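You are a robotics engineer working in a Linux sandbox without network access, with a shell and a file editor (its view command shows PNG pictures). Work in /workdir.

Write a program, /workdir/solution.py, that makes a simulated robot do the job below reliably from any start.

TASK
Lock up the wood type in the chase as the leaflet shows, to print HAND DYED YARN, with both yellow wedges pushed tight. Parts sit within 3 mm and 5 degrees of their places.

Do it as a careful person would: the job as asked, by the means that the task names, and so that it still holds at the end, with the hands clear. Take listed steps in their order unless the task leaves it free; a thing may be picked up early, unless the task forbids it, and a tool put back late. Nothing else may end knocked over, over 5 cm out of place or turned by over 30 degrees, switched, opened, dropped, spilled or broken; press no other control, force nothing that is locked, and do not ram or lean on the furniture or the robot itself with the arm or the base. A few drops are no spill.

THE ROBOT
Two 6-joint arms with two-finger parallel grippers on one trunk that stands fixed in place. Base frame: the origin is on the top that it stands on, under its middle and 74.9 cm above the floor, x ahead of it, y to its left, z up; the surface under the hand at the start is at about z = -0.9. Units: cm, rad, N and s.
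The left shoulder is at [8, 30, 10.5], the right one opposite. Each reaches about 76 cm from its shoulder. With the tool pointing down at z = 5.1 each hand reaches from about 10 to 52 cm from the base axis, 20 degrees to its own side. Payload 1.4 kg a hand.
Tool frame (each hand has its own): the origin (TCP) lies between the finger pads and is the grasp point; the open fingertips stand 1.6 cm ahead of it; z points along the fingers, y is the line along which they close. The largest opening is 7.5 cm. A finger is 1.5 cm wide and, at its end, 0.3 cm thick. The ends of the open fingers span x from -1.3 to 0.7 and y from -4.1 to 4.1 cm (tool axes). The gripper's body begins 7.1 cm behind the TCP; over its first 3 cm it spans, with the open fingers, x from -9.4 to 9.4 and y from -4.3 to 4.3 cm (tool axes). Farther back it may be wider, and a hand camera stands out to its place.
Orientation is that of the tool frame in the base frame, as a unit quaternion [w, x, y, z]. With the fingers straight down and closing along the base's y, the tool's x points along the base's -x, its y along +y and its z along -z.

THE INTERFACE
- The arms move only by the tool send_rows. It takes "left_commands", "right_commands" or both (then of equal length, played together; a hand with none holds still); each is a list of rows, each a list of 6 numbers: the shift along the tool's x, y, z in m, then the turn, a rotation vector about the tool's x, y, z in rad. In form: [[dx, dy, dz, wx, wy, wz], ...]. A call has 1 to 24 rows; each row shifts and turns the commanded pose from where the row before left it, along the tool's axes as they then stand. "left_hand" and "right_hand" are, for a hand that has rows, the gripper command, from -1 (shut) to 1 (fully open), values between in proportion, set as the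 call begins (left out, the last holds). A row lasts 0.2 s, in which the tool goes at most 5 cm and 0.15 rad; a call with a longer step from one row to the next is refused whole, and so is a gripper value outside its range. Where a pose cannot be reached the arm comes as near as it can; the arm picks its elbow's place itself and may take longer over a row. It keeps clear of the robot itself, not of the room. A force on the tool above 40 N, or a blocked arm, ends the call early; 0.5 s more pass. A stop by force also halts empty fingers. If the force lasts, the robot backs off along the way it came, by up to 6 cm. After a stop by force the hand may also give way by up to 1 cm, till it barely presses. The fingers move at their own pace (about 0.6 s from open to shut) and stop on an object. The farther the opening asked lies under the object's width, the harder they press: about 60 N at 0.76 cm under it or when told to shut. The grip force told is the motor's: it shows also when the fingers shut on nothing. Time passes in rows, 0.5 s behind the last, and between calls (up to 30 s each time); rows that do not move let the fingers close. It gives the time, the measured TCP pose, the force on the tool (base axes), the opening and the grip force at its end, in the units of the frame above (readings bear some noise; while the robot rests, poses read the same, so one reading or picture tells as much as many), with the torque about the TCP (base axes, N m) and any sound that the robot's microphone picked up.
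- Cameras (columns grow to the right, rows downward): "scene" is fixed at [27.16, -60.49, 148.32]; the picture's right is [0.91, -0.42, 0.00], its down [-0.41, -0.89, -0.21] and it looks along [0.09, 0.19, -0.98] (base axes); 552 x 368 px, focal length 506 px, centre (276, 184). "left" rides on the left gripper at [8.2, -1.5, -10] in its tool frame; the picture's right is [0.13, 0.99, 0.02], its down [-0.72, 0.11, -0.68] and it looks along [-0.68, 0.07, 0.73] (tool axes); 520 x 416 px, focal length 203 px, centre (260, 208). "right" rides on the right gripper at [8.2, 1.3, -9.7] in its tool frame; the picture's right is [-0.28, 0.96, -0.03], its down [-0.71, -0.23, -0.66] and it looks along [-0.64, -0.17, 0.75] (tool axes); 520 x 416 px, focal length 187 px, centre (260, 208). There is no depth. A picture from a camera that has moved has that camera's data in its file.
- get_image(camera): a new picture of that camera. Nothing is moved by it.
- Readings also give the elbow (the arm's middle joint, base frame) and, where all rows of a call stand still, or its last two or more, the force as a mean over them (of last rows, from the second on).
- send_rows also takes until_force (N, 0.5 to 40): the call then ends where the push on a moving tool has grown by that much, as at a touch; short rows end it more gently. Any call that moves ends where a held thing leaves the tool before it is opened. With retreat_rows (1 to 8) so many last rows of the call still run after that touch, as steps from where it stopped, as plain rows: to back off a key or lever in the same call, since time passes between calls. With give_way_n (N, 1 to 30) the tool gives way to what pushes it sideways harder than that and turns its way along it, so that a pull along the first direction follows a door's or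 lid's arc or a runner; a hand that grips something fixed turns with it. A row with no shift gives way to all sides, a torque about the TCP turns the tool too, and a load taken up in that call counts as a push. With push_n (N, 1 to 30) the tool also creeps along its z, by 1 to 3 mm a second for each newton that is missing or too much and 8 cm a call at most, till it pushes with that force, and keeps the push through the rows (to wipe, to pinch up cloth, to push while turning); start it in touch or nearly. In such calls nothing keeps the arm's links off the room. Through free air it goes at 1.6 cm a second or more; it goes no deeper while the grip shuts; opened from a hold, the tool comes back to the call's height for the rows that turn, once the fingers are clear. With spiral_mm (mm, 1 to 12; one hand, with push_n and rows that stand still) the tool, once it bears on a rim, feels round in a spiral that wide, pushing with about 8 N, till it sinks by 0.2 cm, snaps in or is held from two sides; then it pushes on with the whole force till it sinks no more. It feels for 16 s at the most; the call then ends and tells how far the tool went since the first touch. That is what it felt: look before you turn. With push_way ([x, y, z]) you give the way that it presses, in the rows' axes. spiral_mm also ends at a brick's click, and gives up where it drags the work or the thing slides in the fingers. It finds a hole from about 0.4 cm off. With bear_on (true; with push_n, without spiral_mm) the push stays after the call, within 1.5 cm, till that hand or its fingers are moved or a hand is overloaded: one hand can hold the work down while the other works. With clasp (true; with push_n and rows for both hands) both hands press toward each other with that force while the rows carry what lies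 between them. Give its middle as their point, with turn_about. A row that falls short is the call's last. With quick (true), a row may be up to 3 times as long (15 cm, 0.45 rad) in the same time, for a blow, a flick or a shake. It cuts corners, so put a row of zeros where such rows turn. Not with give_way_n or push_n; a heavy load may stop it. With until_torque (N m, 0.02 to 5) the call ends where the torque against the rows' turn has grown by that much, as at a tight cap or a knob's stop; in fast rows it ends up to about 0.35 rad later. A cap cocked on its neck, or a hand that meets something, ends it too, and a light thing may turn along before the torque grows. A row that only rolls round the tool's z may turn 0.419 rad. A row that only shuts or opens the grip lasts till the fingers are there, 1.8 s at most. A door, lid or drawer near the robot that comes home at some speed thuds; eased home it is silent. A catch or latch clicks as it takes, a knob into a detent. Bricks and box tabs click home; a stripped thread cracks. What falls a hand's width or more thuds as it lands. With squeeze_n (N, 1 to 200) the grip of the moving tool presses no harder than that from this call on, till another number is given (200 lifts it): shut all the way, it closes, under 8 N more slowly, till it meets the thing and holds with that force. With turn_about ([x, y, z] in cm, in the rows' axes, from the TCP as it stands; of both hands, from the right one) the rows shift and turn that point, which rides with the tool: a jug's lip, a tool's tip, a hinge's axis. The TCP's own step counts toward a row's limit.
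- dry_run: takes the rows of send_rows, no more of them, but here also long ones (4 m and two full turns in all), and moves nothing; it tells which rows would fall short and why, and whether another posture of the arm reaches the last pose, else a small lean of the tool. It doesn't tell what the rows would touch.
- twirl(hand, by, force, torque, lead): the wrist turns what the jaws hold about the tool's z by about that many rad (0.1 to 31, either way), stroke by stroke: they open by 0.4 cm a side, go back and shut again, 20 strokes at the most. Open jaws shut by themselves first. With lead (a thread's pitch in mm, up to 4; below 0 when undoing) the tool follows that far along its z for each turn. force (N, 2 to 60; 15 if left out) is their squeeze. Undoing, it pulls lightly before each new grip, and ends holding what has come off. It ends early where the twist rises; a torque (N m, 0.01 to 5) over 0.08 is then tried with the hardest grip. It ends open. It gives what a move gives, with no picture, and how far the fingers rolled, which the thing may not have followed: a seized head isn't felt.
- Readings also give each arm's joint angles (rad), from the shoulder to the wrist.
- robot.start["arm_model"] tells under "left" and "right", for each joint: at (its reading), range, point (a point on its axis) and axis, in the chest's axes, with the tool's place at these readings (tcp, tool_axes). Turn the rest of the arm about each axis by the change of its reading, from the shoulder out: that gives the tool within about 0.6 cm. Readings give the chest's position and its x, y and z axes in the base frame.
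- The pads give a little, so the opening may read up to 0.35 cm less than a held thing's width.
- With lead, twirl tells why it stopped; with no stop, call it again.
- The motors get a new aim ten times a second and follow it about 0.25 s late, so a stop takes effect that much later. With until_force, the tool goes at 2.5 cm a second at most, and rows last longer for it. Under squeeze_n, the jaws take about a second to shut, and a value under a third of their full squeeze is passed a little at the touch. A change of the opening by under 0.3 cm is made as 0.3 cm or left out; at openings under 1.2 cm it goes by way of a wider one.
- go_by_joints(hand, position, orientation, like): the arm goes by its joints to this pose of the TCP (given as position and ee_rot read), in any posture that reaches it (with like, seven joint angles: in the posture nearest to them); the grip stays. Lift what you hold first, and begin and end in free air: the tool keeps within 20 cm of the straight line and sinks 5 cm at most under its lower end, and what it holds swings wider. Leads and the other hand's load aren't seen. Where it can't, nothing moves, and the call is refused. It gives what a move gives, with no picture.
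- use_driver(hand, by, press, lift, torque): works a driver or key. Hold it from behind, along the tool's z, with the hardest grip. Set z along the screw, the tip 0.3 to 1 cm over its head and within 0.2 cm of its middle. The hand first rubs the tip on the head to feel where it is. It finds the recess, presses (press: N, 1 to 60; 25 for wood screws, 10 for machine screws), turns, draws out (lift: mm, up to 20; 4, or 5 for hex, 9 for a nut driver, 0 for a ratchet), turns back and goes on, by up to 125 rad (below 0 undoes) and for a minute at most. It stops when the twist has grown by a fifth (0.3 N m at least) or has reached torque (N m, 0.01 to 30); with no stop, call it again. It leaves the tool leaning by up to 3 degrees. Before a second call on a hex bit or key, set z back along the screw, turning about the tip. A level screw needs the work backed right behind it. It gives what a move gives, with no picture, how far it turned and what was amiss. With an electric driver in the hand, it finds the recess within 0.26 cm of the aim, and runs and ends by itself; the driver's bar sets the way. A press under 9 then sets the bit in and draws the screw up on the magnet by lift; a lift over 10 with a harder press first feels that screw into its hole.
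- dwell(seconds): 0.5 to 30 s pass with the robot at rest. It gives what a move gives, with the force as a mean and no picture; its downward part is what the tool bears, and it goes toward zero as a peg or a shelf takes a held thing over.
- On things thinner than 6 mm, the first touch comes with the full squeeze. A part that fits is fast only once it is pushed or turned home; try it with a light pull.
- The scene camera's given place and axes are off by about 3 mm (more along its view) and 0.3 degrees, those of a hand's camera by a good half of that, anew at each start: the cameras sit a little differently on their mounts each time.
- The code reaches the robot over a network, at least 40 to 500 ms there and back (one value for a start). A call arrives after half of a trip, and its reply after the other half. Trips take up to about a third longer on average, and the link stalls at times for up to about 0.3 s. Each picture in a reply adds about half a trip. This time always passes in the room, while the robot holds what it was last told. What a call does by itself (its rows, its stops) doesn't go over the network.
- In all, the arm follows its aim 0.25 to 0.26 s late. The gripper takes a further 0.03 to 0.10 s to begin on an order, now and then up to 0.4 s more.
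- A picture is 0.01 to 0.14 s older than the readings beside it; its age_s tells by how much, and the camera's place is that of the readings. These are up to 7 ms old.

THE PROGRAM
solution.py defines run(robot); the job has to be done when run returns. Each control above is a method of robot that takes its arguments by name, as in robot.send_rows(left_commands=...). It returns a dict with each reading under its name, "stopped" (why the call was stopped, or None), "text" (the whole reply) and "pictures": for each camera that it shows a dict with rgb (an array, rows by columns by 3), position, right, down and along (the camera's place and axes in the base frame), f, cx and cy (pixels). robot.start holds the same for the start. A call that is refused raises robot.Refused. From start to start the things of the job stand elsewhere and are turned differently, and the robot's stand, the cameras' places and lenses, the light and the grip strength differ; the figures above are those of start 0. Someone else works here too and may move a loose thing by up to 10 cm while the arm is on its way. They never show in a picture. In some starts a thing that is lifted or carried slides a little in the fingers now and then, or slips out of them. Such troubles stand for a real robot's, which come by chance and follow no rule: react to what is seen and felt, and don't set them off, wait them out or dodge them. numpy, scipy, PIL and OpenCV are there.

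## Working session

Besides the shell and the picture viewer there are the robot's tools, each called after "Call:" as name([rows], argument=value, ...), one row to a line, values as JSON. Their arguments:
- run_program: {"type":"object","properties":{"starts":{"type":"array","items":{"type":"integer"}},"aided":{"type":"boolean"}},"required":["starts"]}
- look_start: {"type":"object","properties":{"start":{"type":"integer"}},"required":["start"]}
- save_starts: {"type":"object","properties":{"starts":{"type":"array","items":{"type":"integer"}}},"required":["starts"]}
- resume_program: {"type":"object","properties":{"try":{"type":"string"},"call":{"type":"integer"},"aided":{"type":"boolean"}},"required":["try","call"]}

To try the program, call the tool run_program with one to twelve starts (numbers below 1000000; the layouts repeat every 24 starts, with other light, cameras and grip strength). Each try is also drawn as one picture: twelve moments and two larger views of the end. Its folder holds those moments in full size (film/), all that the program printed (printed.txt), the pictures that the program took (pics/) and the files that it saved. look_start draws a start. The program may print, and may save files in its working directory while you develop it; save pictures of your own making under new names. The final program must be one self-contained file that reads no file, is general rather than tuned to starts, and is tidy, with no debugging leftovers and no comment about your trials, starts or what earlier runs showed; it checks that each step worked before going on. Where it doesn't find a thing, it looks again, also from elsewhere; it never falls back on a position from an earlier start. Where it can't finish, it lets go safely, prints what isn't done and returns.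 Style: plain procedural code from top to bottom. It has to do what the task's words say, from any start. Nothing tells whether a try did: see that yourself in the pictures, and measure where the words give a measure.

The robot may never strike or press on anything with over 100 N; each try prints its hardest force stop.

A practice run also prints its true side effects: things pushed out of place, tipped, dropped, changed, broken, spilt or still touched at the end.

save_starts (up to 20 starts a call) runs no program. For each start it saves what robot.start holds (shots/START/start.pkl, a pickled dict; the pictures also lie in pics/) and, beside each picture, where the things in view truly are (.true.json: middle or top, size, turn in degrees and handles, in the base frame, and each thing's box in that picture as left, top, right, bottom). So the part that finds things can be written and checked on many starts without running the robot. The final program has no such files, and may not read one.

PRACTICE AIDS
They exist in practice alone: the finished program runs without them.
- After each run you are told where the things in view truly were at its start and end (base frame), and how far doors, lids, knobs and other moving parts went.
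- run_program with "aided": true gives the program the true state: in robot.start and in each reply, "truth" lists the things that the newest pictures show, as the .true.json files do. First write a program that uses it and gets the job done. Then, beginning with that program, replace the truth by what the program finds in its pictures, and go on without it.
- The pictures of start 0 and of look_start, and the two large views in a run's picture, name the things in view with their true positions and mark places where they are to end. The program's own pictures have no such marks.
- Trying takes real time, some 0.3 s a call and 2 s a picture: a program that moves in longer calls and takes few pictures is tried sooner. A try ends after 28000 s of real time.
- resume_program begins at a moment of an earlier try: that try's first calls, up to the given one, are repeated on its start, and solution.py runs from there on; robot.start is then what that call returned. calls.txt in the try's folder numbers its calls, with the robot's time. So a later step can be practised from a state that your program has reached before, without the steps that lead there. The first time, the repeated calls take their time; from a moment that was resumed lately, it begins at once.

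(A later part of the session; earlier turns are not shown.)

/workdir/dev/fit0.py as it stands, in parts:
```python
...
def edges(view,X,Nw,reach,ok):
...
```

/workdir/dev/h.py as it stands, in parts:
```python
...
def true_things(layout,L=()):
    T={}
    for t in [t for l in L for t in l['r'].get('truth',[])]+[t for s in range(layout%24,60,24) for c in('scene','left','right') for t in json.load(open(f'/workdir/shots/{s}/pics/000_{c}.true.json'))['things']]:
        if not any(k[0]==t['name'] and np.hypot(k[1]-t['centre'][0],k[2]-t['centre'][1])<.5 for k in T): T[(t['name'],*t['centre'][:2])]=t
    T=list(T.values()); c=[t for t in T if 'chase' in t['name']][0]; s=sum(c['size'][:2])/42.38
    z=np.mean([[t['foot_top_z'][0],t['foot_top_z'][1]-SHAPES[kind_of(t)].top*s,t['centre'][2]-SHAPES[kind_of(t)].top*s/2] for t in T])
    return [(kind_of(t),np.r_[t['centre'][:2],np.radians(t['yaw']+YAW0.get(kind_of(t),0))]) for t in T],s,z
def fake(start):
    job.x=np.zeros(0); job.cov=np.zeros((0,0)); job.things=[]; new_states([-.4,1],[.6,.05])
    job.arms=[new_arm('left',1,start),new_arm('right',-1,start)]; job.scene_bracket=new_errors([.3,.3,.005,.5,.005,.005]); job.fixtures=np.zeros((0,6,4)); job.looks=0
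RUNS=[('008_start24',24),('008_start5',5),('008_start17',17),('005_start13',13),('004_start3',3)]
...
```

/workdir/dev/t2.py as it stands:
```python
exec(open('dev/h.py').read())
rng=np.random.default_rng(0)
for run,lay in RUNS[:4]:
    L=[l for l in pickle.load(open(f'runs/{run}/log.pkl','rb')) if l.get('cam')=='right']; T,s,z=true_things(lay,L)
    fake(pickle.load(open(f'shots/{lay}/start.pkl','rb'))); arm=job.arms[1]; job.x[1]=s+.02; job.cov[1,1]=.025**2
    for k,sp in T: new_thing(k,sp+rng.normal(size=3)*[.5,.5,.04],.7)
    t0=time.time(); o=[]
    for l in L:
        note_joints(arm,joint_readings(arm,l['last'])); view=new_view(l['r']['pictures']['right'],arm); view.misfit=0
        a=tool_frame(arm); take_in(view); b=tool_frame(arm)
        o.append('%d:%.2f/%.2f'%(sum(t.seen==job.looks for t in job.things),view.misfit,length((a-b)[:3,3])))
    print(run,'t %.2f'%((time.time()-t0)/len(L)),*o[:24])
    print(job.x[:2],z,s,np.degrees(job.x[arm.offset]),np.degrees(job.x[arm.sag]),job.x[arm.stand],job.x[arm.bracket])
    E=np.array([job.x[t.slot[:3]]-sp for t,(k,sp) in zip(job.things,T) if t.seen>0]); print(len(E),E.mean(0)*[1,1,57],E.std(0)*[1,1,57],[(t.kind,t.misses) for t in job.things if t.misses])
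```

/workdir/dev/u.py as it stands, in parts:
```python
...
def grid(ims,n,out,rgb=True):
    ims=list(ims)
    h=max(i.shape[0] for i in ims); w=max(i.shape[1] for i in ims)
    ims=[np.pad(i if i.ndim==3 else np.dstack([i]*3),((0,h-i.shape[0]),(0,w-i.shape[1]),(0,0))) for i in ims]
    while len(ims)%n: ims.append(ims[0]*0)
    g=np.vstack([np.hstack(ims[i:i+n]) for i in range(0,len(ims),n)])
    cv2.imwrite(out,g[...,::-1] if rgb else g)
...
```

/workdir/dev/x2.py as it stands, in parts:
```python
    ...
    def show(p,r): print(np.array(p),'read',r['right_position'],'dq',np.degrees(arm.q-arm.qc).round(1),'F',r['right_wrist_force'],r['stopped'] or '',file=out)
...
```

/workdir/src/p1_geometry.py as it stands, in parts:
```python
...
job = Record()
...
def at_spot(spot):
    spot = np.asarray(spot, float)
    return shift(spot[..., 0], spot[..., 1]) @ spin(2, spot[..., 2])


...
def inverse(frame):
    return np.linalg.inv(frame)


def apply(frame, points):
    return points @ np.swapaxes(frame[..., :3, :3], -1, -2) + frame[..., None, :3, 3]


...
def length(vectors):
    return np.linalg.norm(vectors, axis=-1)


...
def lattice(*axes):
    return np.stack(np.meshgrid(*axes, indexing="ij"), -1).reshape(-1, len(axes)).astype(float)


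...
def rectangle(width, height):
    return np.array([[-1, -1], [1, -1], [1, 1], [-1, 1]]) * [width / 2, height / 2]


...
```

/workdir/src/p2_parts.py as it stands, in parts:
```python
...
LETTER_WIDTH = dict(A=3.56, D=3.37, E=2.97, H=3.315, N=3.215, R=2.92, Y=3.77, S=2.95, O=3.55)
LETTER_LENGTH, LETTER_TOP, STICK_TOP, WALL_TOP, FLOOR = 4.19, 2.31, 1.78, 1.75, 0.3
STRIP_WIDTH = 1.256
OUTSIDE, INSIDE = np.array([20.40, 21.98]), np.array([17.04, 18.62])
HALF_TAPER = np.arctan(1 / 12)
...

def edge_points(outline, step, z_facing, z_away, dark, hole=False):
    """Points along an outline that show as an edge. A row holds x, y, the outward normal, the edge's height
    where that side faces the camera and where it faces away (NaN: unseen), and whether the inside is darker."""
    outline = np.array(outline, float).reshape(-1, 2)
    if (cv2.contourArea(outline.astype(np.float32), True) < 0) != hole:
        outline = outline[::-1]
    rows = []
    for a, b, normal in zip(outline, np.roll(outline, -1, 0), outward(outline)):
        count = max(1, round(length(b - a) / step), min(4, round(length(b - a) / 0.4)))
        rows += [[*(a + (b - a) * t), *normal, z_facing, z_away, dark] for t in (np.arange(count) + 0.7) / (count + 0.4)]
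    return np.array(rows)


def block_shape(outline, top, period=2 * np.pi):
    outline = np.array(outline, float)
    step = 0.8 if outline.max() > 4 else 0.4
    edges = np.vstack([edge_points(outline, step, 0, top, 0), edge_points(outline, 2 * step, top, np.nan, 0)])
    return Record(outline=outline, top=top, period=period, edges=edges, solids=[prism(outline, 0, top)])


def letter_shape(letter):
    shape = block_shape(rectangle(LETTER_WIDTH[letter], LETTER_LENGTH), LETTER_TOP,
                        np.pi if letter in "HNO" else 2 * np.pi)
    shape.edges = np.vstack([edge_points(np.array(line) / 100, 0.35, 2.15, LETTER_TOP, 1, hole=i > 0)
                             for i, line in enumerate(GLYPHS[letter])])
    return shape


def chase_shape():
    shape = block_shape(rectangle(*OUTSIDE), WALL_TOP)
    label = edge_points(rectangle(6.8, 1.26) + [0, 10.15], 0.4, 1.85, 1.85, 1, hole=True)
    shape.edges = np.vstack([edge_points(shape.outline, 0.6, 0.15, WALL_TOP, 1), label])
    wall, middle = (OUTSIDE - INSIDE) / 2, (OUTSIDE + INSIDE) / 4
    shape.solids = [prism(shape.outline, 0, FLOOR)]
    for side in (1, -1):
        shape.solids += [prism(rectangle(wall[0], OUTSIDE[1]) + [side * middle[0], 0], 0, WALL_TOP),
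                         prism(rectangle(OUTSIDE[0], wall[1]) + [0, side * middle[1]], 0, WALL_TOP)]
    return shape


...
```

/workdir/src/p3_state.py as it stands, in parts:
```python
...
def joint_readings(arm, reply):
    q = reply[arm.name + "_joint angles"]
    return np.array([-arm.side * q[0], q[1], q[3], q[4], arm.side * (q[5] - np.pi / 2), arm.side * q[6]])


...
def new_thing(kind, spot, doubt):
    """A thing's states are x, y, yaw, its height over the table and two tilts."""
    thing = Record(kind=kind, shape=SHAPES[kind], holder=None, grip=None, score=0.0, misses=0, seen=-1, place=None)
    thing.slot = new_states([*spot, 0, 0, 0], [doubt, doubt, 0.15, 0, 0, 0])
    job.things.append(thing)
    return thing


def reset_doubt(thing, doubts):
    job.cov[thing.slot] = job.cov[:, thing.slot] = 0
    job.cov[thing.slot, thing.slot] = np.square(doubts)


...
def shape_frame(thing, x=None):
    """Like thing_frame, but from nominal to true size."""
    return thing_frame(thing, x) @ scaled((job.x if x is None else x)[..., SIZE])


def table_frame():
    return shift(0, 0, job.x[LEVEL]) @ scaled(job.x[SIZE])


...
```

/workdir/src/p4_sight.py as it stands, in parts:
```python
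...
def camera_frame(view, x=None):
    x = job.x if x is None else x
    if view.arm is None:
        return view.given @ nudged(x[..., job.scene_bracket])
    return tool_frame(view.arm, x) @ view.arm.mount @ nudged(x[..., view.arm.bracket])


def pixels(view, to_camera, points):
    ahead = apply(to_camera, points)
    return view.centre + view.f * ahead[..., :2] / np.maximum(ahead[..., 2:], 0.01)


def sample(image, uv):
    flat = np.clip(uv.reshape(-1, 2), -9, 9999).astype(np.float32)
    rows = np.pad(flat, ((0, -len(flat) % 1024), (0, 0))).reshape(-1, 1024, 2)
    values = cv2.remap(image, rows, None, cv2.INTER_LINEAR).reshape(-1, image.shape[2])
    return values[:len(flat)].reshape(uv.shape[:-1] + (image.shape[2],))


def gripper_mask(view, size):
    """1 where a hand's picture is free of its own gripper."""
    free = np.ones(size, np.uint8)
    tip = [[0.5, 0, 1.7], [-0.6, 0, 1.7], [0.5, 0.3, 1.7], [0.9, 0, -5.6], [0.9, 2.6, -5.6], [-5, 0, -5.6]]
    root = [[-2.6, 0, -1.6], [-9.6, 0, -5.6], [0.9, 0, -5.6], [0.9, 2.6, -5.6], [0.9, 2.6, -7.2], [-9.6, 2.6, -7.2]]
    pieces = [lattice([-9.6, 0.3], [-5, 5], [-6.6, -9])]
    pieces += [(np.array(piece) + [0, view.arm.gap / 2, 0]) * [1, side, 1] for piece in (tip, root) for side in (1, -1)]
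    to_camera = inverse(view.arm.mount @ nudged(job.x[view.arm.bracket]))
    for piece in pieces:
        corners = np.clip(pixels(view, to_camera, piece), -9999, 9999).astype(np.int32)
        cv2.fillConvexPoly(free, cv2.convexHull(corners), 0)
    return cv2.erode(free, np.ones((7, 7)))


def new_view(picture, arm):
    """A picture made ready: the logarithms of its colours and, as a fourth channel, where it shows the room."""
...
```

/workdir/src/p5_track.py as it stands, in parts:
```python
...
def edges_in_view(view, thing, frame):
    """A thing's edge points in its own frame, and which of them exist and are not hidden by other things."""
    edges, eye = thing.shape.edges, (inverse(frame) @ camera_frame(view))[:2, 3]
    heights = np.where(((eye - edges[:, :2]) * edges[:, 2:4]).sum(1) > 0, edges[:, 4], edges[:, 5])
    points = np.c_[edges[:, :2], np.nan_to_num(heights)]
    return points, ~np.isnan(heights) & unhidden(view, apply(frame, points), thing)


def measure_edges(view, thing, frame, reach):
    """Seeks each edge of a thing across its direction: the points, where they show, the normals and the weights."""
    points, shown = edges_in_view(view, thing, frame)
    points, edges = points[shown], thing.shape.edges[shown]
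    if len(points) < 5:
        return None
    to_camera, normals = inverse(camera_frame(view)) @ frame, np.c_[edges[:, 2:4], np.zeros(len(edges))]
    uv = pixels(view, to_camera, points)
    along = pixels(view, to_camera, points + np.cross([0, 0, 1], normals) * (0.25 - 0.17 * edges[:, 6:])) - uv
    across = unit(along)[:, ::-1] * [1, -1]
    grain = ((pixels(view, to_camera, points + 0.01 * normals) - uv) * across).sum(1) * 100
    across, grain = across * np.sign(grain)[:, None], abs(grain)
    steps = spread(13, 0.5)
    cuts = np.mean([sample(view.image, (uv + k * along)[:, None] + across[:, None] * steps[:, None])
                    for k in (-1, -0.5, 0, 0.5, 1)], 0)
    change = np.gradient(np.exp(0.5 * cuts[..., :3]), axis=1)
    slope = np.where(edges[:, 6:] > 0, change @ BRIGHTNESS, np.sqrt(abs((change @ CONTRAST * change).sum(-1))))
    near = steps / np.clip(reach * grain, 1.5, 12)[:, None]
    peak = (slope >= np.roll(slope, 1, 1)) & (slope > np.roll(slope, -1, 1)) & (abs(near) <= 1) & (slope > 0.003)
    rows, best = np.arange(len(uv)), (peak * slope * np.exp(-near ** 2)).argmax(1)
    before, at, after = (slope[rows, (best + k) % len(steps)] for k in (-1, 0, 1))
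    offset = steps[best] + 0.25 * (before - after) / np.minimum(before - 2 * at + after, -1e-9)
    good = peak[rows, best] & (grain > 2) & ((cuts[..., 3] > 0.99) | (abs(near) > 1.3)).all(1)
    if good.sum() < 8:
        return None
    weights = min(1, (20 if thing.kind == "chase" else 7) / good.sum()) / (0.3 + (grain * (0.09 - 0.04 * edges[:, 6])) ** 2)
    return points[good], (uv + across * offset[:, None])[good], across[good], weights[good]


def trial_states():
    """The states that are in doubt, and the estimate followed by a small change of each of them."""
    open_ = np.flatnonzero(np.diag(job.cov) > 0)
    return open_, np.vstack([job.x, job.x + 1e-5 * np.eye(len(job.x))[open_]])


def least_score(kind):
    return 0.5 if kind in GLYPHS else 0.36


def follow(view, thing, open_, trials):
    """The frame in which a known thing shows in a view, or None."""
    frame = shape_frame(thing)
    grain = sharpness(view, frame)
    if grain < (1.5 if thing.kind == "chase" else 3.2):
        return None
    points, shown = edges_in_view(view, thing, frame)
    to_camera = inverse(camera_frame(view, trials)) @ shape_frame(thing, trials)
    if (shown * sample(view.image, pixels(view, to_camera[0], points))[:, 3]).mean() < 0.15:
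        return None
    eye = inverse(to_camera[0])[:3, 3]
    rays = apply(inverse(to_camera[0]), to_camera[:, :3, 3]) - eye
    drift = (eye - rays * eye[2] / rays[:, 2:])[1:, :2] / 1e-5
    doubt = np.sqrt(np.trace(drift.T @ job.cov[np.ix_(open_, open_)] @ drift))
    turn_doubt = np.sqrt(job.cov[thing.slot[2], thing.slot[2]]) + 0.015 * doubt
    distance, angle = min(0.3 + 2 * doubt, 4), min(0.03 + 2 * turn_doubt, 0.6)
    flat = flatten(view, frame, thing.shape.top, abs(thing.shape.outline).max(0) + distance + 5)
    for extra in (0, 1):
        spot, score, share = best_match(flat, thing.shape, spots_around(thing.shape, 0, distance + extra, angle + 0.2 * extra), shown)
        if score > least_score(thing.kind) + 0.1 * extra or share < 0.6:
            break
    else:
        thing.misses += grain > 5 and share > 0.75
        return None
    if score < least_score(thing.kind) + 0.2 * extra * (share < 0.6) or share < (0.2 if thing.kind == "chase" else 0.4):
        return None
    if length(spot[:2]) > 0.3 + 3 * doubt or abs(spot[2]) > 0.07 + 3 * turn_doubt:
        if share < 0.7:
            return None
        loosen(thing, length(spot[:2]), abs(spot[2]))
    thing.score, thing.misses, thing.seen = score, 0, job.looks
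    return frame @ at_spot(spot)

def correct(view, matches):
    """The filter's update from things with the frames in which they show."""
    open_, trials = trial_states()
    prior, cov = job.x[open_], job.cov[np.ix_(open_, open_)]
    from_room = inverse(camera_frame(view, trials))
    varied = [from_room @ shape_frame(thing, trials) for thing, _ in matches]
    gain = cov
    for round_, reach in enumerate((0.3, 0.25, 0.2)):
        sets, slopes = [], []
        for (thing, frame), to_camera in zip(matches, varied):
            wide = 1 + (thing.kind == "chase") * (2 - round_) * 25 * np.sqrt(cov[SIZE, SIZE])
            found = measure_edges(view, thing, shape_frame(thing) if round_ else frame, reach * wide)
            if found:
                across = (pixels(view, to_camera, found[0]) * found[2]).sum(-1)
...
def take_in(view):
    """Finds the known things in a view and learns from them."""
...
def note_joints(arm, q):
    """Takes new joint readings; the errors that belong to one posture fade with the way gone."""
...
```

```bash
cd /workdir && cat >> dev/h.py <<'E'
def overlay(view,k=1.5,rot=True):
    im=cv2.resize(view.rgb,None,fx=k,fy=k,interpolation=cv2.INTER_CUBIC)
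    im[cv2.resize(cv2.morphologyEx(view.image[...,3],cv2.MORPH_GRADIENT,np.ones((2,2))),im.shape[1::-1])>.4]=(0,0,255)
    for t in job.things:
        fr=shape_frame(t); p,sh=edges_in_view(view,t,fr)
        for u in pixels(view,inverse(camera_frame(view))@fr,p[sh]):
            if abs(u).max()<3000: cv2.circle(im,tuple(np.round(((u+.5)*k-.5)*16).astype(int)),10,(0,255,0) if t.seen==job.looks else (0,200,255),-1,cv2.LINE_AA,4)
    return np.ascontiguousarray(im[::-1,::-1]) if rot else im
E
cat > dev/t3.py <<'E'
exec(open('dev/h.py').read())
rng=np.random.default_rng(0); ims=[]
for run,lay in RUNS[2:3]:
    L=[l for l in pickle.load(open(f'runs/{run}/log.pkl','rb')) if l.get('cam')=='right']; T,s,z=true_things(lay,L)
    fake(pickle.load(open(f'shots/{lay}/start.pkl','rb'))); arm=job.arms[1]; job.x[1]=s+.02; job.cov[1,1]=.025**2
    for k,sp in T: new_thing(k,sp+rng.normal(size=3)*[.5,.5,.04],.7)
    for i,l in enumerate(L):
        note_joints(arm,joint_readings(arm,l['last'])); view=new_view(l['r']['pictures']['right'],arm); view.misfit=0
        take_in(view)
        if i<12 or i%8==0: print(i,''.join(t.kind[0] for t in job.things if t.seen==job.looks),'%.2f'%view.misfit,job.x[:2]*[1,100],np.sqrt(np.diag(job.cov)[:2])*[1,100],np.degrees(job.x[arm.offset]),np.degrees(job.x[arm.wobble]))
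        if i in(0,1,2,4): ims.append(overlay(view))
grid(ims,2,'v/a.png')
E
python dev/t3.py
```

```text
0 cNRY 0.41 [-0.73 99.77] [0.47 1.79] [ 0.   -0.22 -0.16 -0.4   1.35  2.01] [ 0.   -0.02 -0.01 -0.01  0.01  0.02]
1 cEDNRAY 0.34 [-0.78 99.13] [0.45 1.25] [ 0.06  0.01 -0.19 -0.56  0.76  2.5 ] [ 0.02 -0.04 -0.1  -0.08 -0.06  0.08]
2 cD 0.48 [ -0.93 101.31] [0.44 0.74] [-0.04 -0.14 -0.55  0.5   0.53  3.05] [-0.03 -0.06  0.01  0.22 -0.05 -0.07]
3  0.00 [ -0.93 101.31] [0.44 0.74] [-0.04 -0.14 -0.55  0.5   0.53  3.05] [-0.   -0.01  0.    0.03 -0.01 -0.01]
4 cDH 0.44 [ -0.76 101.11] [0.43 0.62] [-0.17 -0.28 -0.87  0.93  0.15  3.06] [-0.07 -0.09  0.01  0.16 -0.14 -0.03]
5 cH 0.45 [ -0.86 101.46] [0.43 0.55] [-0.11 -0.47 -0.97  1.25 -0.24  3.1 ] [-0.01 -0.25 -0.09  0.22 -0.13 -0.  ]
6 cDHY 0.50 [ -0.92 101.38] [0.42 0.52] [-0.04 -0.42 -1.05  1.07 -0.51  2.89] [ 0.04  0.12  0.04 -0.3  -0.17 -0.03]
7 cD 0.36 [ -0.93 101.5 ] [0.42 0.51] [-0.04 -0.45 -0.97  1.11 -0.57  2.94] [ 0.06  0.07  0.1   0.17 -0.05  0.04]
8 s 0.21 [ -0.9  101.42] [0.42 0.5 ] [-0.12 -0.46 -0.96  1.13 -0.63  2.96] [ 0.01  0.03  0.05  0.11 -0.02  0.01]
9 d 0.35 [ -0.83 101.39] [0.42 0.5 ] [-0.19 -0.53 -0.92  1.24 -0.65  3.04] [0.02 0.   0.04 0.15 0.01 0.01]
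10 Ns 0.37 [ -0.83 101.26] [0.42 0.49] [-0.1  -0.67 -0.94  1.27 -0.76  3.11] [-0.01  0.07  0.07  0.12 -0.1   0.1 ]
11 cANRA 0.36 [ -0.7  101.26] [0.41 0.46] [-0.11 -0.76 -0.91  1.38 -0.73  3.13] [-0.05 -0.06  0.01 -0.07 -0.23  0.11]
16 cDAH 0.65 [ -0.68 100.64] [0.39 0.36] [-0.11 -0.73 -0.8   1.22 -0.63  2.72] [ 0.1  -0.33 -0.07  0.25  0.25  0.24]
24 cY 0.36 [ -0.63 100.44] [0.38 0.28] [-0.06 -0.57 -0.71  0.77 -1.02  2.78] [ 0.05 -0.02  0.   -0.16 -0.07  0.13]
32 cDH 0.43 [ -0.57 100.28] [0.37 0.23] [ 0.04 -0.29 -0.78  0.61 -1.17  2.52] [ 0.1  -0.04  0.04  0.02  0.07 -0.05]
```

View /workdir/v/a.png

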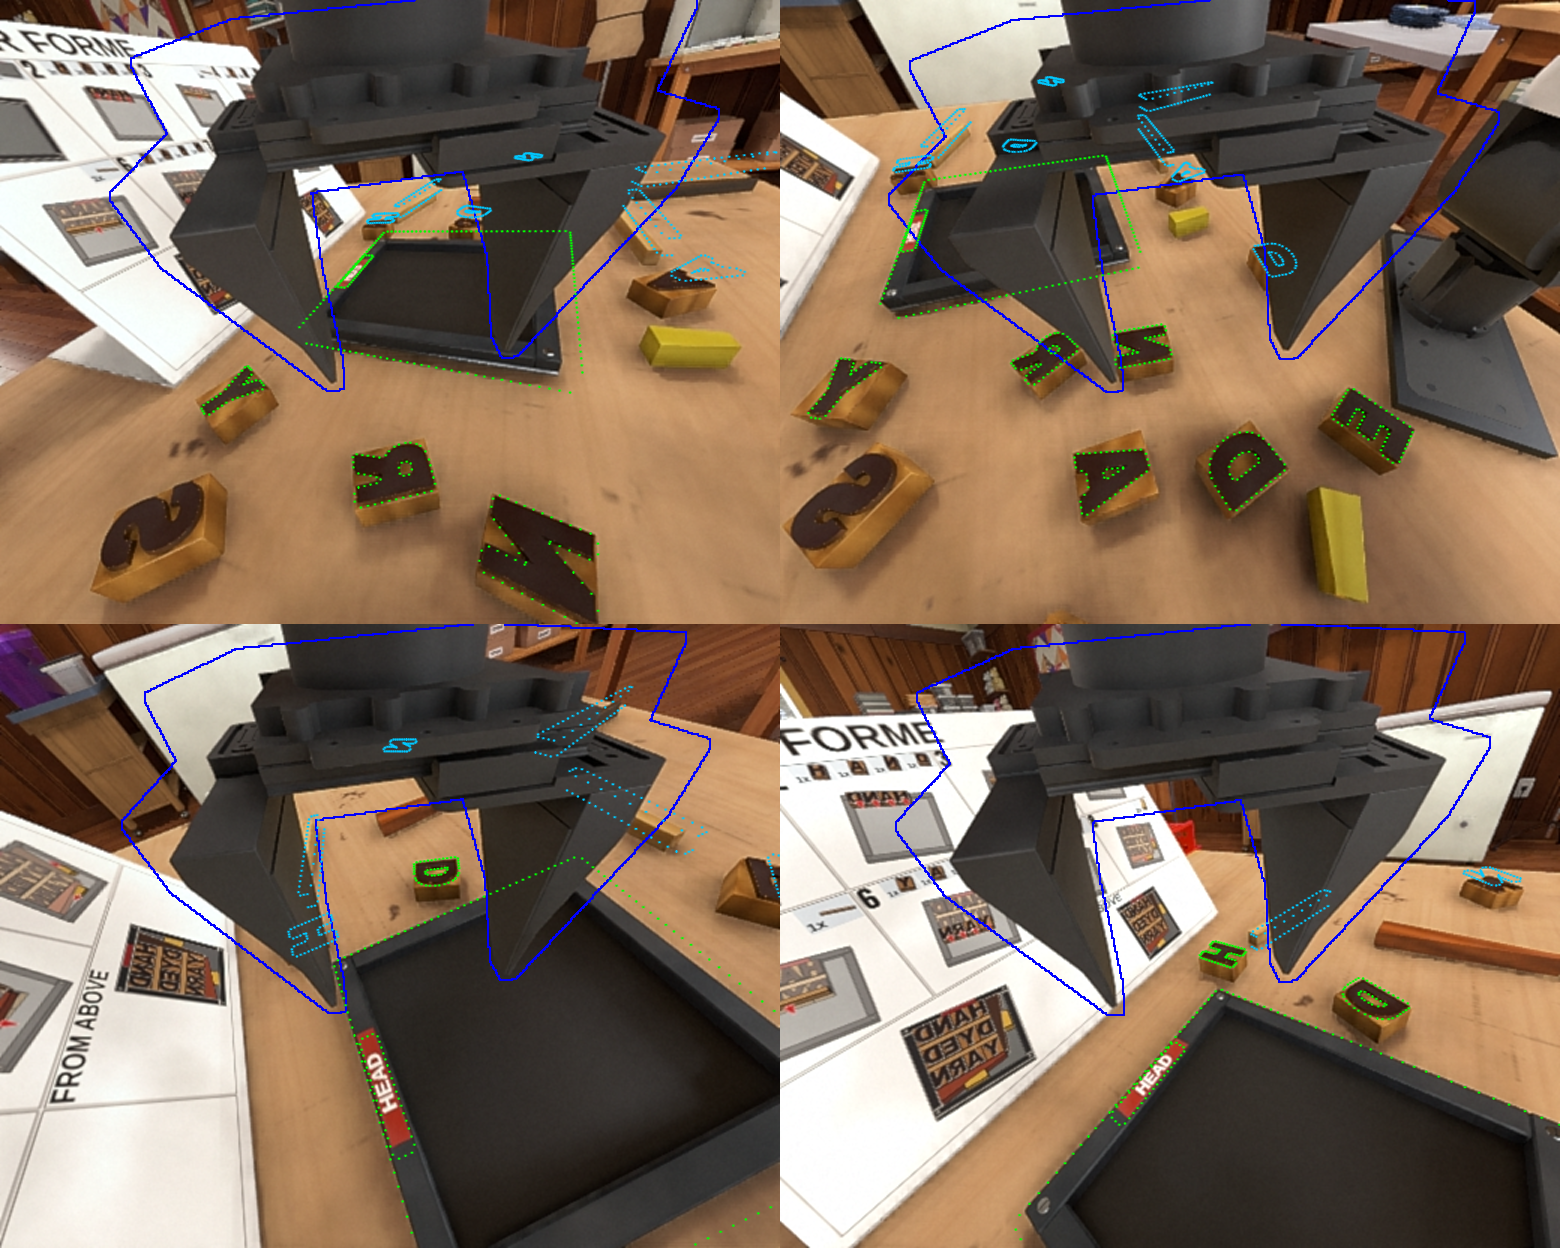

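```bash
cd /workdir && python - <<'E'
s=open('src/p5_track.py').read()
s=s.replace('''    open_, trials = trial_states()
    matches = [(thing, follow(view, thing, open_, trials)) for thing in job.things]
    correct(view, [(thing, frame) for thing, frame in matches if frame is not None])
''','''    for letters in (True, False):
        open_, trials = trial_states()
        matches = [(thing, follow(view, thing, open_, trials)) for thing in job.things if (thing.kind in GLYPHS) == letters]
        correct(view, [(thing, frame) for thing, frame in matches if frame is not None])
''')
s=s.replace('''share < (0.2 if thing.kind == "chase" else 0.4):''','''share < min(0.6, (0.15 if thing.kind == "chase" else 0.35) + 0.4 * doubt):''')
s=s.replace("return 0.5 if kind in GLYPHS else 0.36","return 0.45 if kind in GLYPHS or kind == \"chase\" else 0.33")
open('src/p5_track.py','w').write(s)
s=open('src/p4_sight.py').read()
s=s.replace("[0.9, 0, -5.6], [0.9, 2.6, -5.6], [-5, 0, -5.6]]","[0.7, 0, -5.3], [0.7, 2.0, -5.3], [-5, 0, -5.6]]")
s=s.replace("[0.9, 0, -5.6], [0.9, 2.6, -5.6], [0.9, 2.6, -7.2], [-9.6, 2.6, -7.2]]","[0.7, 0, -5.3], [0.7, 2.0, -5.3], [-2, 2.0, -7.2], [-9.6, 2.0, -7.2]]")
s=s.replace("lattice([-9.6, 0.3], [-5, 5], [-6.6, -9])","lattice([-9.6, -0.5], [-4.6, 4.6], [-6.8, -9]), lattice([-7, -1.4], [-3, 3], [-9, -13])")
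open('src/p4_sight.py','w').write(s)
E
python dev/t2.py; sed 's/for k,sp in T: new/T=[t for t in T if len(t[0])==1]\n    for k,sp in T: new/' dev/t2.py > /tmp/t.py; python /tmp/t.py
```

```text
008_start24 t 0.08 6:0.24/0.59 3:0.20/0.41 2:0.26/0.13 3:0.36/0.36 3:0.21/0.49 4:0.41/0.40 4:0.42/0.46 4:0.38/0.29 5:0.37/0.43 0:0.00/0.00 2:0.23/0.21 3:0.35/0.23 4:0.22/0.27 6:0.24/0.10 2:0.32/0.12 4:0.19/0.18 1:0.33/0.24 4:0.32/0.22 3:0.20/0.18 3:0.20/0.14 5:0.37/0.23 5:0.53/0.15 3:0.47/0.11 4:0.25/0.04
[-0.79  1.  ] -0.8851019436142136 0.9981123171307219 [-0.07  0.52  0.21 -3.02  0.58  0.46] [ 0.01 -0.16  0.02  0.25 -0.39 -0.01] [-1.25 -0.05  0.    0.18 -0.01 -0.01] [-0.1   0.28  0.   -0.43 -0.   -0.  ]
15 [-0.04  0.02  0.14] [0.16 0.13 0.46] []
008_start5 t 0.07 6:0.70/0.44 5:0.27/0.38 5:0.29/0.29 2:0.45/0.38 3:0.41/0.08 5:0.15/0.04 6:0.50/0.09 3:0.49/0.09 4:0.44/0.24 2:0.28/0.02 2:0.36/0.13 4:0.33/0.12 2:0.50/0.07 2:0.18/0.10 3:0.24/0.11 1:0.56/0.16 3:0.28/0.16 2:0.27/0.06 2:0.27/0.17 2:0.31/0.08 3:0.34/0.10 4:0.23/0.05 4:0.32/0.08 1:0.22/0.20
[-0.67  0.97] -0.7700950318777817 0.9815950920245399 [-0.22  0.92  0.21 -1.78  1.01  0.8 ] [-0.03 -0.06  0.02  0.22 -0.37  0.04] [-0.68 -0.02  0.    0.12 -0.   -0.02] [ 0.07 -0.08  0.   -0.36 -0.    0.  ]
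16 [-0.08  0.04  0.12] [0.09 0.07 0.64] []
008_start17 t 0.09 3:0.32/0.61 7:0.49/0.47 2:0.23/0.96 0:0.00/0.00 3:0.31/0.37 3:0.65/0.25 3:0.59/0.18 2:0.29/0.18 1:0.41/0.20 1:0.21/0.31 2:0.18/0.16 3:0.54/0.22 2:0.24/0.13 3:0.26/0.44 4:0.26/0.16 5:0.51/0.13 3:0.33/0.06 1:0.59/0.55 4:0.36/0.15 3:0.81/0.13 4:0.48/0.09 5:0.72/0.33 3:0.18/0.14 5:0.31/0.17
[-0.7   0.98] -0.8102404337737927 0.9650778669183576 [ 0.41 -0.55 -0.21  0.25 -1.46  2.28] [-0.01  0.25 -0.02  0.6  -0.76 -0.08] [-0.37  0.45  0.    0.13  0.   -0.01] [ 0.05 -0.13 -0.01 -0.21  0.   -0.  ]
16 [-0.2   0.09  0.07] [0.36 0.27 0.46] []
005_start13 t 0.07 2:0.27/0.54 1:0.15/0.17 2:0.32/0.48 3:0.28/0.53 3:0.23/0.14 4:0.33/0.31 1:0.51/0.18 4:0.40/0.13 2:0.34/0.22 1:0.38/0.08 2:0.43/0.23 1:0.63/0.26 3:0.63/0.42 4:0.45/0.25 3:0.45/0.12 1:0.63/0.18 5:0.48/0.19 4:0.43/0.13 4:0.50/0.08 4:0.75/0.18 3:0.36/0.05 2:0.34/0.13 1:0.44/0.06 2:0.34/0.28
[-0.64  1.1 ] -0.5146971350479788 1.0783388390750355 [ 0.17 -0.25  0.28 -2.77 -0.56  1.23] [-0.01  0.43  0.02 -0.11  0.   -0.03] [-0.98 -0.03  0.    0.11  0.01 -0.  ] [-0.06  0.03  0.   -0.07  0.    0.  ]
15 [ 0.12 -0.03  0.02] [0.12 0.18 0.4 ] []
008_start24 t 0.04 4:0.19/0.35 1:0.15/0.16 2:0.29/0.46 0:0.00/0.00 0:0.00/0.00 1:0.10/0.20 2:0.19/0.26 3:0.18/0.06 3:0.21/0.07 0:0.00/0.00 0:0.00/0.00 3:0.30/0.14 2:0.38/0.11 1:0.72/0.07 2:0.32/0.10 1:0.20/0.06 0:0.00/0.00 3:0.27/0.10 1:0.23/0.09 2:0.17/0.05 3:0.37/0.10 4:0.21/0.12 3:0.36/0.09 1:0.12/0.11
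[-0.64  1.  ] -0.8851019436142136 0.9981123171307219 [-0.23  0.35 -0.05 -2.49  0.51  0.4 ] [-0.02  0.29  0.01  0.36 -0.43 -0.02] [-1.01 -0.02  0.    0.11 -0.   -0.01] [-0.08  0.16 -0.   -0.28 -0.   -0.  ]
11 [ 0.06 -0.02 -0.04] [0.13 0.11 0.36] []
008_start5 t 0.04 4:0.21/0.37 3:0.34/0.22 2:0.37/0.11 1:0.29/0.23 1:0.32/0.11 3:0.41/0.09 3:0.29/0.18 2:0.35/0.06 4:0.47/0.34 2:0.25/0.03 2:0.42/0.21 3:0.25/0.07 1:0.30/0.10 1:0.27/0.17 0:0.00/0.00 1:0.61/0.13 0:0.00/0.00 1:0.24/0.07 2:0.26/0.10 0:0.00/0.00 2:0.57/0.12 1:0.18/0.07 3:0.40/0.12 1:0.20/0.11
[-0.55  0.97] -0.7700950318777817 0.9815950920245399 [-0.1   0.34  0.11 -1.33  1.02  0.72] [-0.01  0.19  0.02  0.43 -0.26 -0.  ] [-0.31 -0.05  0.    0.07 -0.   -0.01] [ 0.08 -0.07 -0.   -0.29 -0.    0.  ]
11 [0.1  0.09 0.43] [0.12 0.11 0.55] []
008_start17 t 0.04 3:0.33/0.56 6:0.28/0.36 1:0.14/0.19 0:0.00/0.00 2:0.12/0.11 1:0.30/0.16 2:0.19/0.16 1:0.10/0.09 0:0.00/0.00 0:0.00/0.00 1:0.15/0.28 2:0.32/0.14 1:0.12/0.05 2:0.25/0.11 2:0.21/0.17 4:0.24/0.04 3:0.32/0.04 0:0.00/0.00 3:0.34/0.07 2:0.45/0.05 3:0.17/0.03 3:0.20/0.14 1:0.18/0.09 5:0.28/0.10
[-0.69  0.97] -0.8102404337737927 0.9650778669183576 [ 0.15  0.06  0.12 -0.38 -1.44  2.21] [-0.04  0.23  0.02  0.46 -0.31 -0.04] [-0.32  0.38  0.    0.13  0.   -0.01] [-0.03  0.01 -0.   -0.4  -0.   -0.  ]
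12 [-0.16 -0.02 -0.26] [0.1  0.12 0.53] []
005_start13 t 0.03 0:0.00/0.00 0:0.00/0.00 1:0.23/0.69 2:0.19/0.39 1:0.11/0.10 2:0.25/0.37 0:0.00/0.00 1:0.42/0.03 1:0.40/0.29 0:0.00/0.00 0:0.00/0.00 0:0.00/0.00 2:0.35/0.46 3:0.43/0.26 3:0.49/0.15 1:0.50/0.11 4:0.35/0.05 3:0.43/0.14 4:0.26/0.09 3:0.43/0.09 3:0.30/0.07 2:0.37/0.05 1:0.44/0.09 2:0.44/0.13
[-0.64  1.09] -0.5146971350479788 1.0783388390750355 [ 0.18  0.24  0.02 -2.94 -0.55  1.05] [-0.    0.38  0.01  0.08  0.   -0.01] [-1.39  0.07  0.    0.11  0.01 -0.01] [ 0.03  0.01 -0.   -0.06  0.   -0.  ]
10 [-0.17  0.11 -0.12] [0.11 0.1  0.26] []
```

```bash
cd /workdir && cat > dev/t3.py <<'E'
exec(open('dev/h.py').read())
ims=[]
for run,lay in RUNS[:4]:
    L=[l for l in pickle.load(open(f'runs/{run}/log.pkl','rb')) if l.get('cam')=='right']; T,s,z=true_things(lay,L)
    fake(pickle.load(open(f'shots/{lay}/start.pkl','rb'))); arm=job.arms[1]; job.x[:2]=z,s; job.cov[1,1]=.002**2; job.cov[0,0]=.02**2
    print([t for l in L[:1] for t in l['r']['truth'][:1]])
    for k,sp in T:
        if len(k)==1: new_thing(k,sp,.04)
    c=[]
    for p in (0,1):
      for i,l in enumerate(L):
        note_joints(arm,joint_readings(arm,l['last'])); view=new_view(l['r']['pictures']['right'],arm); view.misfit=0
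        take_in(view)
        if p and sum(t.seen==job.looks for t in job.things)>=2:
            fr=table_frame()@at_spot(dict(T)['chase']/[job.x[1],job.x[1],1]); tc=inverse(camera_frame(view))@fr
            for cor in rectangle(*OUTSIDE)*.9:
                u=pixels(view,tc,np.array([[*cor,1]]))[0]
                if (sample(view.image,u+lattice([-25,25],[-25,25]))[:,3]>.99).all():
                    k=4; im=cv2.warpAffine((255*(view.rgb/255.)**.6).astype(np.uint8),np.array([[k,0,190-k*u[0]],[0,k,190-k*u[1]]]),(380,380),flags=cv2.INTER_CUBIC)
                    for size,zz,col in((OUTSIDE,0,(255,0,0)),(OUTSIDE,1.75,(0,255,0)),(INSIDE,1.75,(0,255,255)),(INSIDE,.3,(255,255,0))):
                        P=edge_points(rectangle(*size),.7,zz,zz,0)[:,[0,1,4]]
                        for v in (pixels(view,tc,P)-u)*k+190:
                            if abs(v).max()<999: cv2.circle(im,tuple(np.round(v).astype(int)),1,col,-1)
                    c.append((length(apply(tc,np.array([[*cor,1]]))[0]),im[::-1,::-1]))
    ims+=[b[1] for b in sorted(c,key=lambda b:b[0])[:3]]
grid(ims,4,'v/a.png')
E
python dev/t3.py
```

```text
[{'name': 'iron chase', 'centre': [44.9, -22.7, 0.0], 'size': [20.4, 21.9, 1.7], 'yaw': -31.0, 'tilt': 0, 'foot_top_z': [-0.9, 0.9]}]
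[{'name': 'iron chase', 'centre': [41.0, -18.7, 0.1], 'size': [20.0, 21.6, 1.7], 'yaw': -47.0, 'tilt': 0, 'foot_top_z': [-0.8, 0.9]}]
[{'name': 'iron chase', 'centre': [48.1, -26.0, 0.0], 'size': [19.7, 21.2, 1.7], 'yaw': -49.0, 'tilt': 0, 'foot_top_z': [-0.8, 0.9]}]
[{'name': 'iron chase', 'centre': [46.3, -36.8, 0.4], 'size': [22.0, 23.7, 1.9], 'yaw': 99.0, 'tilt': 0, 'foot_top_z': [-0.5, 1.4]}]
```

View /workdir/v/a.png

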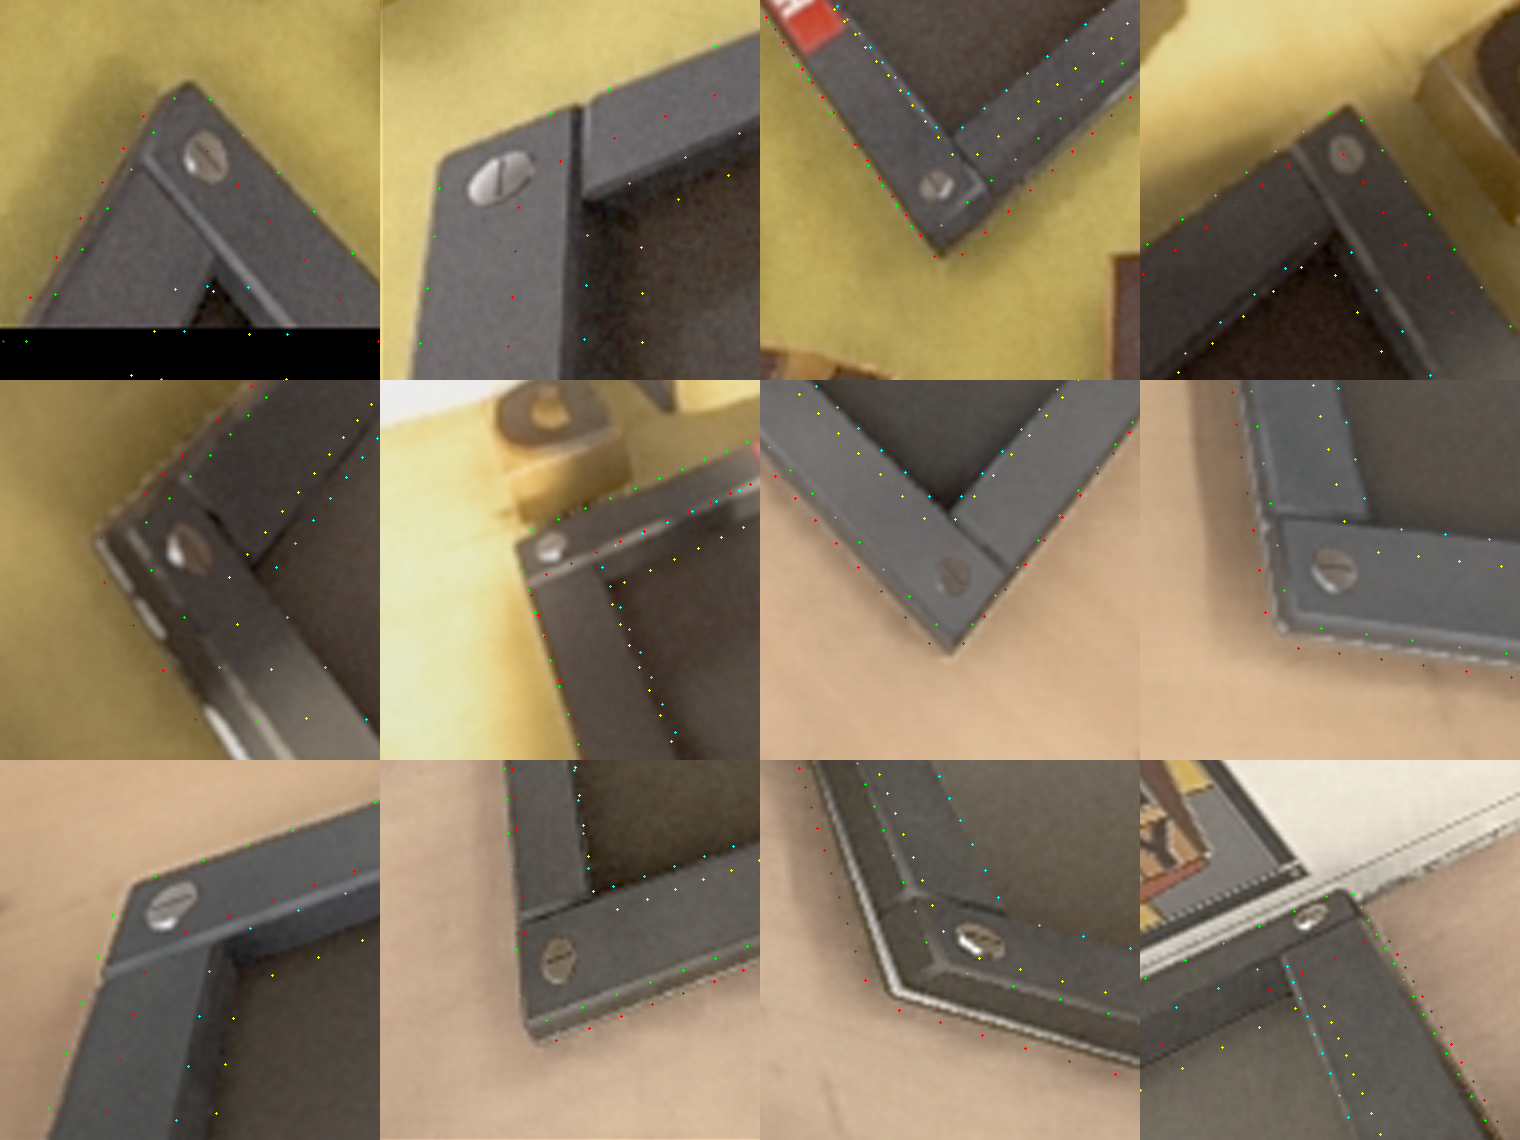

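```bash
cd /workdir && cat > dev/t4.py <<'E'
exec(open('dev/h.py').read())
import matplotlib
E
cat > dev/t4.py <<'E'
exec(open('dev/h.py').read())
# mean profile across chase walls (plane z=1.75) against tan of view angle
offs=np.arange(-4,2.5,.025); tans=np.arange(-1.5,1.51,.1); ims=[]
for run,lay in RUNS[:4]:
    A=np.zeros((len(tans),len(offs),3)); N=np.zeros((len(tans),len(offs),1))
    L=[l for l in pickle.load(open(f'runs/{run}/log.pkl','rb')) if l.get('cam')=='right']; T,s,z=true_things(lay,L)
    fake(pickle.load(open(f'shots/{lay}/start.pkl','rb'))); arm=job.arms[1]; job.x[:2]=z,s; job.cov[1,1]=.002**2; job.cov[0,0]=.02**2
    for k,sp in T:
        if len(k)==1: new_thing(k,sp,.04)
    for p in (0,1):
      for i,l in enumerate(L):
        note_joints(arm,joint_readings(arm,l['last'])); view=new_view(l['r']['pictures']['right'],arm); view.misfit=0
        for t,(k,sp) in zip(job.things,[t for t in T if len(t[0])==1]): reset_doubt(t,[.03,.03,.005,0,0,0]); job.x[t.slot[:3]]=sp
        take_in(view)
        if p and sum(t.seen==job.looks for t in job.things)>=2:
            fr=table_frame()@at_spot(dict(T)['chase']/[job.x[1],job.x[1],1]); tc=inverse(camera_frame(view))@fr; eye=inverse(tc)[:3,3]
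            for e in edge_points(rectangle(*OUTSIDE),.3,0,0,0):
                if abs(e[:2]).min()>7.5 or (e[1]>10 and abs(e[0])<4) or length(eye-[*e[:2],1.7])>27: continue
                tn=(eye[:2]-e[:2])@e[2:4]/(eye[2]-1.75); j=int(round((tn+1.5)/.1))
                if not 0<=j<len(tans): continue
                v=sample(view.image,pixels(view,tc,np.c_[e[:2]+offs[:,None]*e[2:4],offs*0+1.75])); m=v[:,3:]>.99
                if m.all(): A[j]+=np.gradient(v[:,:3],axis=0); N[j]+=1
    im=cv2.resize(np.clip(128+A/np.maximum(N,1)*2500,0,255).astype(np.uint8),None,fx=3,fy=14,interpolation=cv2.INTER_NEAREST)
    for j,tn in enumerate(tans):
        for o,col in((0,(0,255,0)),(-1.68,(0,255,255)),(1.75*tn,(255,0,0)),(-1.68+1.45*(tn+.1),(255,255,0))): cv2.circle(im,(int((o+4)/.025*3+1),j*14+7),1,col,-1)
    ims.append(im)
grid(ims,2,'v/a.png')
E
python dev/t4.py
```

```text
(no output)
```

View /workdir/v/a.png

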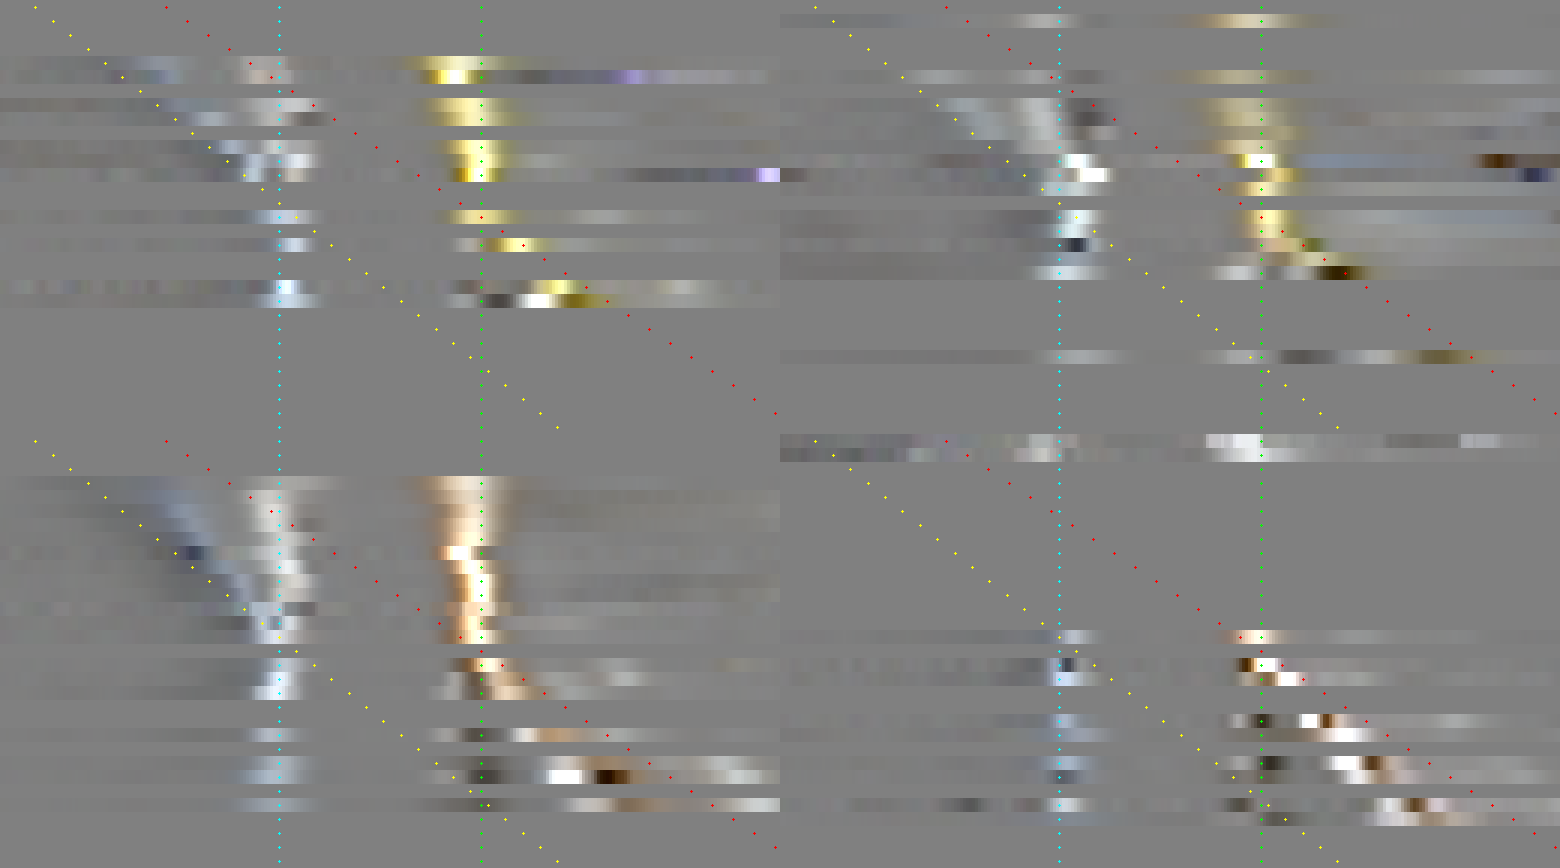

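```bash
cd /workdir && python - <<'E'
s=open('src/p2_parts.py').read()
s=s.replace("4.19, 2.31, 1.78, 1.75, 0.3","4.19, 2.31, 1.78, 1.7, 0.48").replace("[17.04, 18.62]","[17.2, 18.78]")
s=s.replace("z_away, dark, hole=False):","z_away, dark, doubt, hole=False):").replace("and whether the inside is darker.\"\"\"","whether the inside is darker,\n    and how far off it may show.\"\"\"").replace("z_away, dark] for","z_away, dark, doubt] for")
s=s.replace("edge_points(outline, step, 0, top, 0), edge_points(outline, 2 * step, top, np.nan, 0)","edge_points(outline, step, 0, top, 0, 0.1), edge_points(outline, 2 * step, top, np.nan, 0, 0.15)")
s=s.replace("LETTER_TOP, 1, hole","LETTER_TOP, 1, 0.05, hole")
s=s.replace('''    label = edge_points(rectangle(6.8, 1.26) + [0, 10.15], 0.4, 1.85, 1.85, 1, hole=True)
    shape.edges = np.vstack([edge_points(shape.outline, 0.6, 0.15, WALL_TOP, 1), label])
''','''    shape.edges = np.vstack([edge_points(shape.outline, 0.7, np.nan, WALL_TOP, 1, 0.1),
                             edge_points(shape.outline, 0.9, 0.4, np.nan, 1, 0.25),
                             edge_points(rectangle(6.8, 1.26) + [0, 10.17], 0.4, 1.78, 1.78, 1, 0.15, hole=True)])
''')
open('src/p2_parts.py','w').write(s)
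s=open('src/p5_track.py').read()
s=s.replace("(grain * (0.09 - 0.04 * edges[:, 6])) ** 2","(grain * edges[:, 7]) ** 2").replace('(20 if thing.kind == "chase" else 7)','(12 if thing.kind == "chase" else 7)')
s=s.replace("[:, 3]).mean() < 0.15","[:, 3]).mean() < 0.1")
open('src/p5_track.py','w').write(s)
E
python dev/t2.py
cat > dev/t5.py <<'E'
exec(open('dev/h.py').read())
ims=[]
for s in (1,2,3,7,8,9):
    st=pickle.load(open(f'shots/{s}/start.pkl','rb')); fake(st)
    arm=job.arms[s%2]; view=new_view(st['pictures'][arm.name],arm); tc=inverse(arm.mount)
    for side in(1,-1):
        P=(np.array([[.7,.3,1.6],[.7,0,1.6],[0,0,1.6],[.7,.55,.1],[.7,.9,-1.4],[.7,0,.1],[.7,0,-1.4],[-1.3,0,.3],[-3,0,-2.3]])+[0,3.745,0])*[1,side,1]
        U=pixels(view,tc,P); u=U[[0,5,7]].mean(0); k=7
        im=cv2.warpAffine((255*(view.rgb/255.)**.6).astype(np.uint8),np.array([[k,0,190-k*u[0]],[0,k,130-k*u[1]]]),(380,380),flags=cv2.INTER_CUBIC)
        for v in (U-u)*k+[190,130]: cv2.circle(im,tuple(np.round(v).astype(int)),2,(0,255,0),-1)
        ims.append(im[::-1,::-1])
grid(ims,4,'v/a.png')
E
python dev/t5.py
```

```text
Traceback (most recent call last):
  File "/workdir/dev/t2.py", line 10, in <module>
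    a=tool_frame(arm); take_in(view); b=tool_frame(arm)
                       ~~~~~~~^^^^^^
  File "/workdir/src/p5_track.py", line 131, in take_in
    correct(view, [(thing, frame) for thing, frame in matches if frame is not None])
    ~~~~~~~^^^^^^^^^^^^^^^^^^^^^^^^^^^^^^^^^^^^^^^^^^^^^^^^^^^^^^^^^^^^^^^^^^^^^^^^^
  File "/workdir/src/p5_track.py", line 103, in correct
    found = measure_edges(view, thing, shape_frame(thing) if round_ else frame, reach * wide)
  File "/workdir/src/p5_track.py", line 27, in measure_edges
    along = pixels(view, to_camera, points + np.cross([0, 0, 1], normals) * (0.25 - 0.17 * edges[:, 6:])) - uv
                                             ~~~~~~~~~~~~~~~~~~~~~~~~~~~~~^~~~~~~~~~~~~~~~~~~~~~~~~~~~~~
ValueError: operands could not be broadcast together with shapes (51,3) (51,2) 
```

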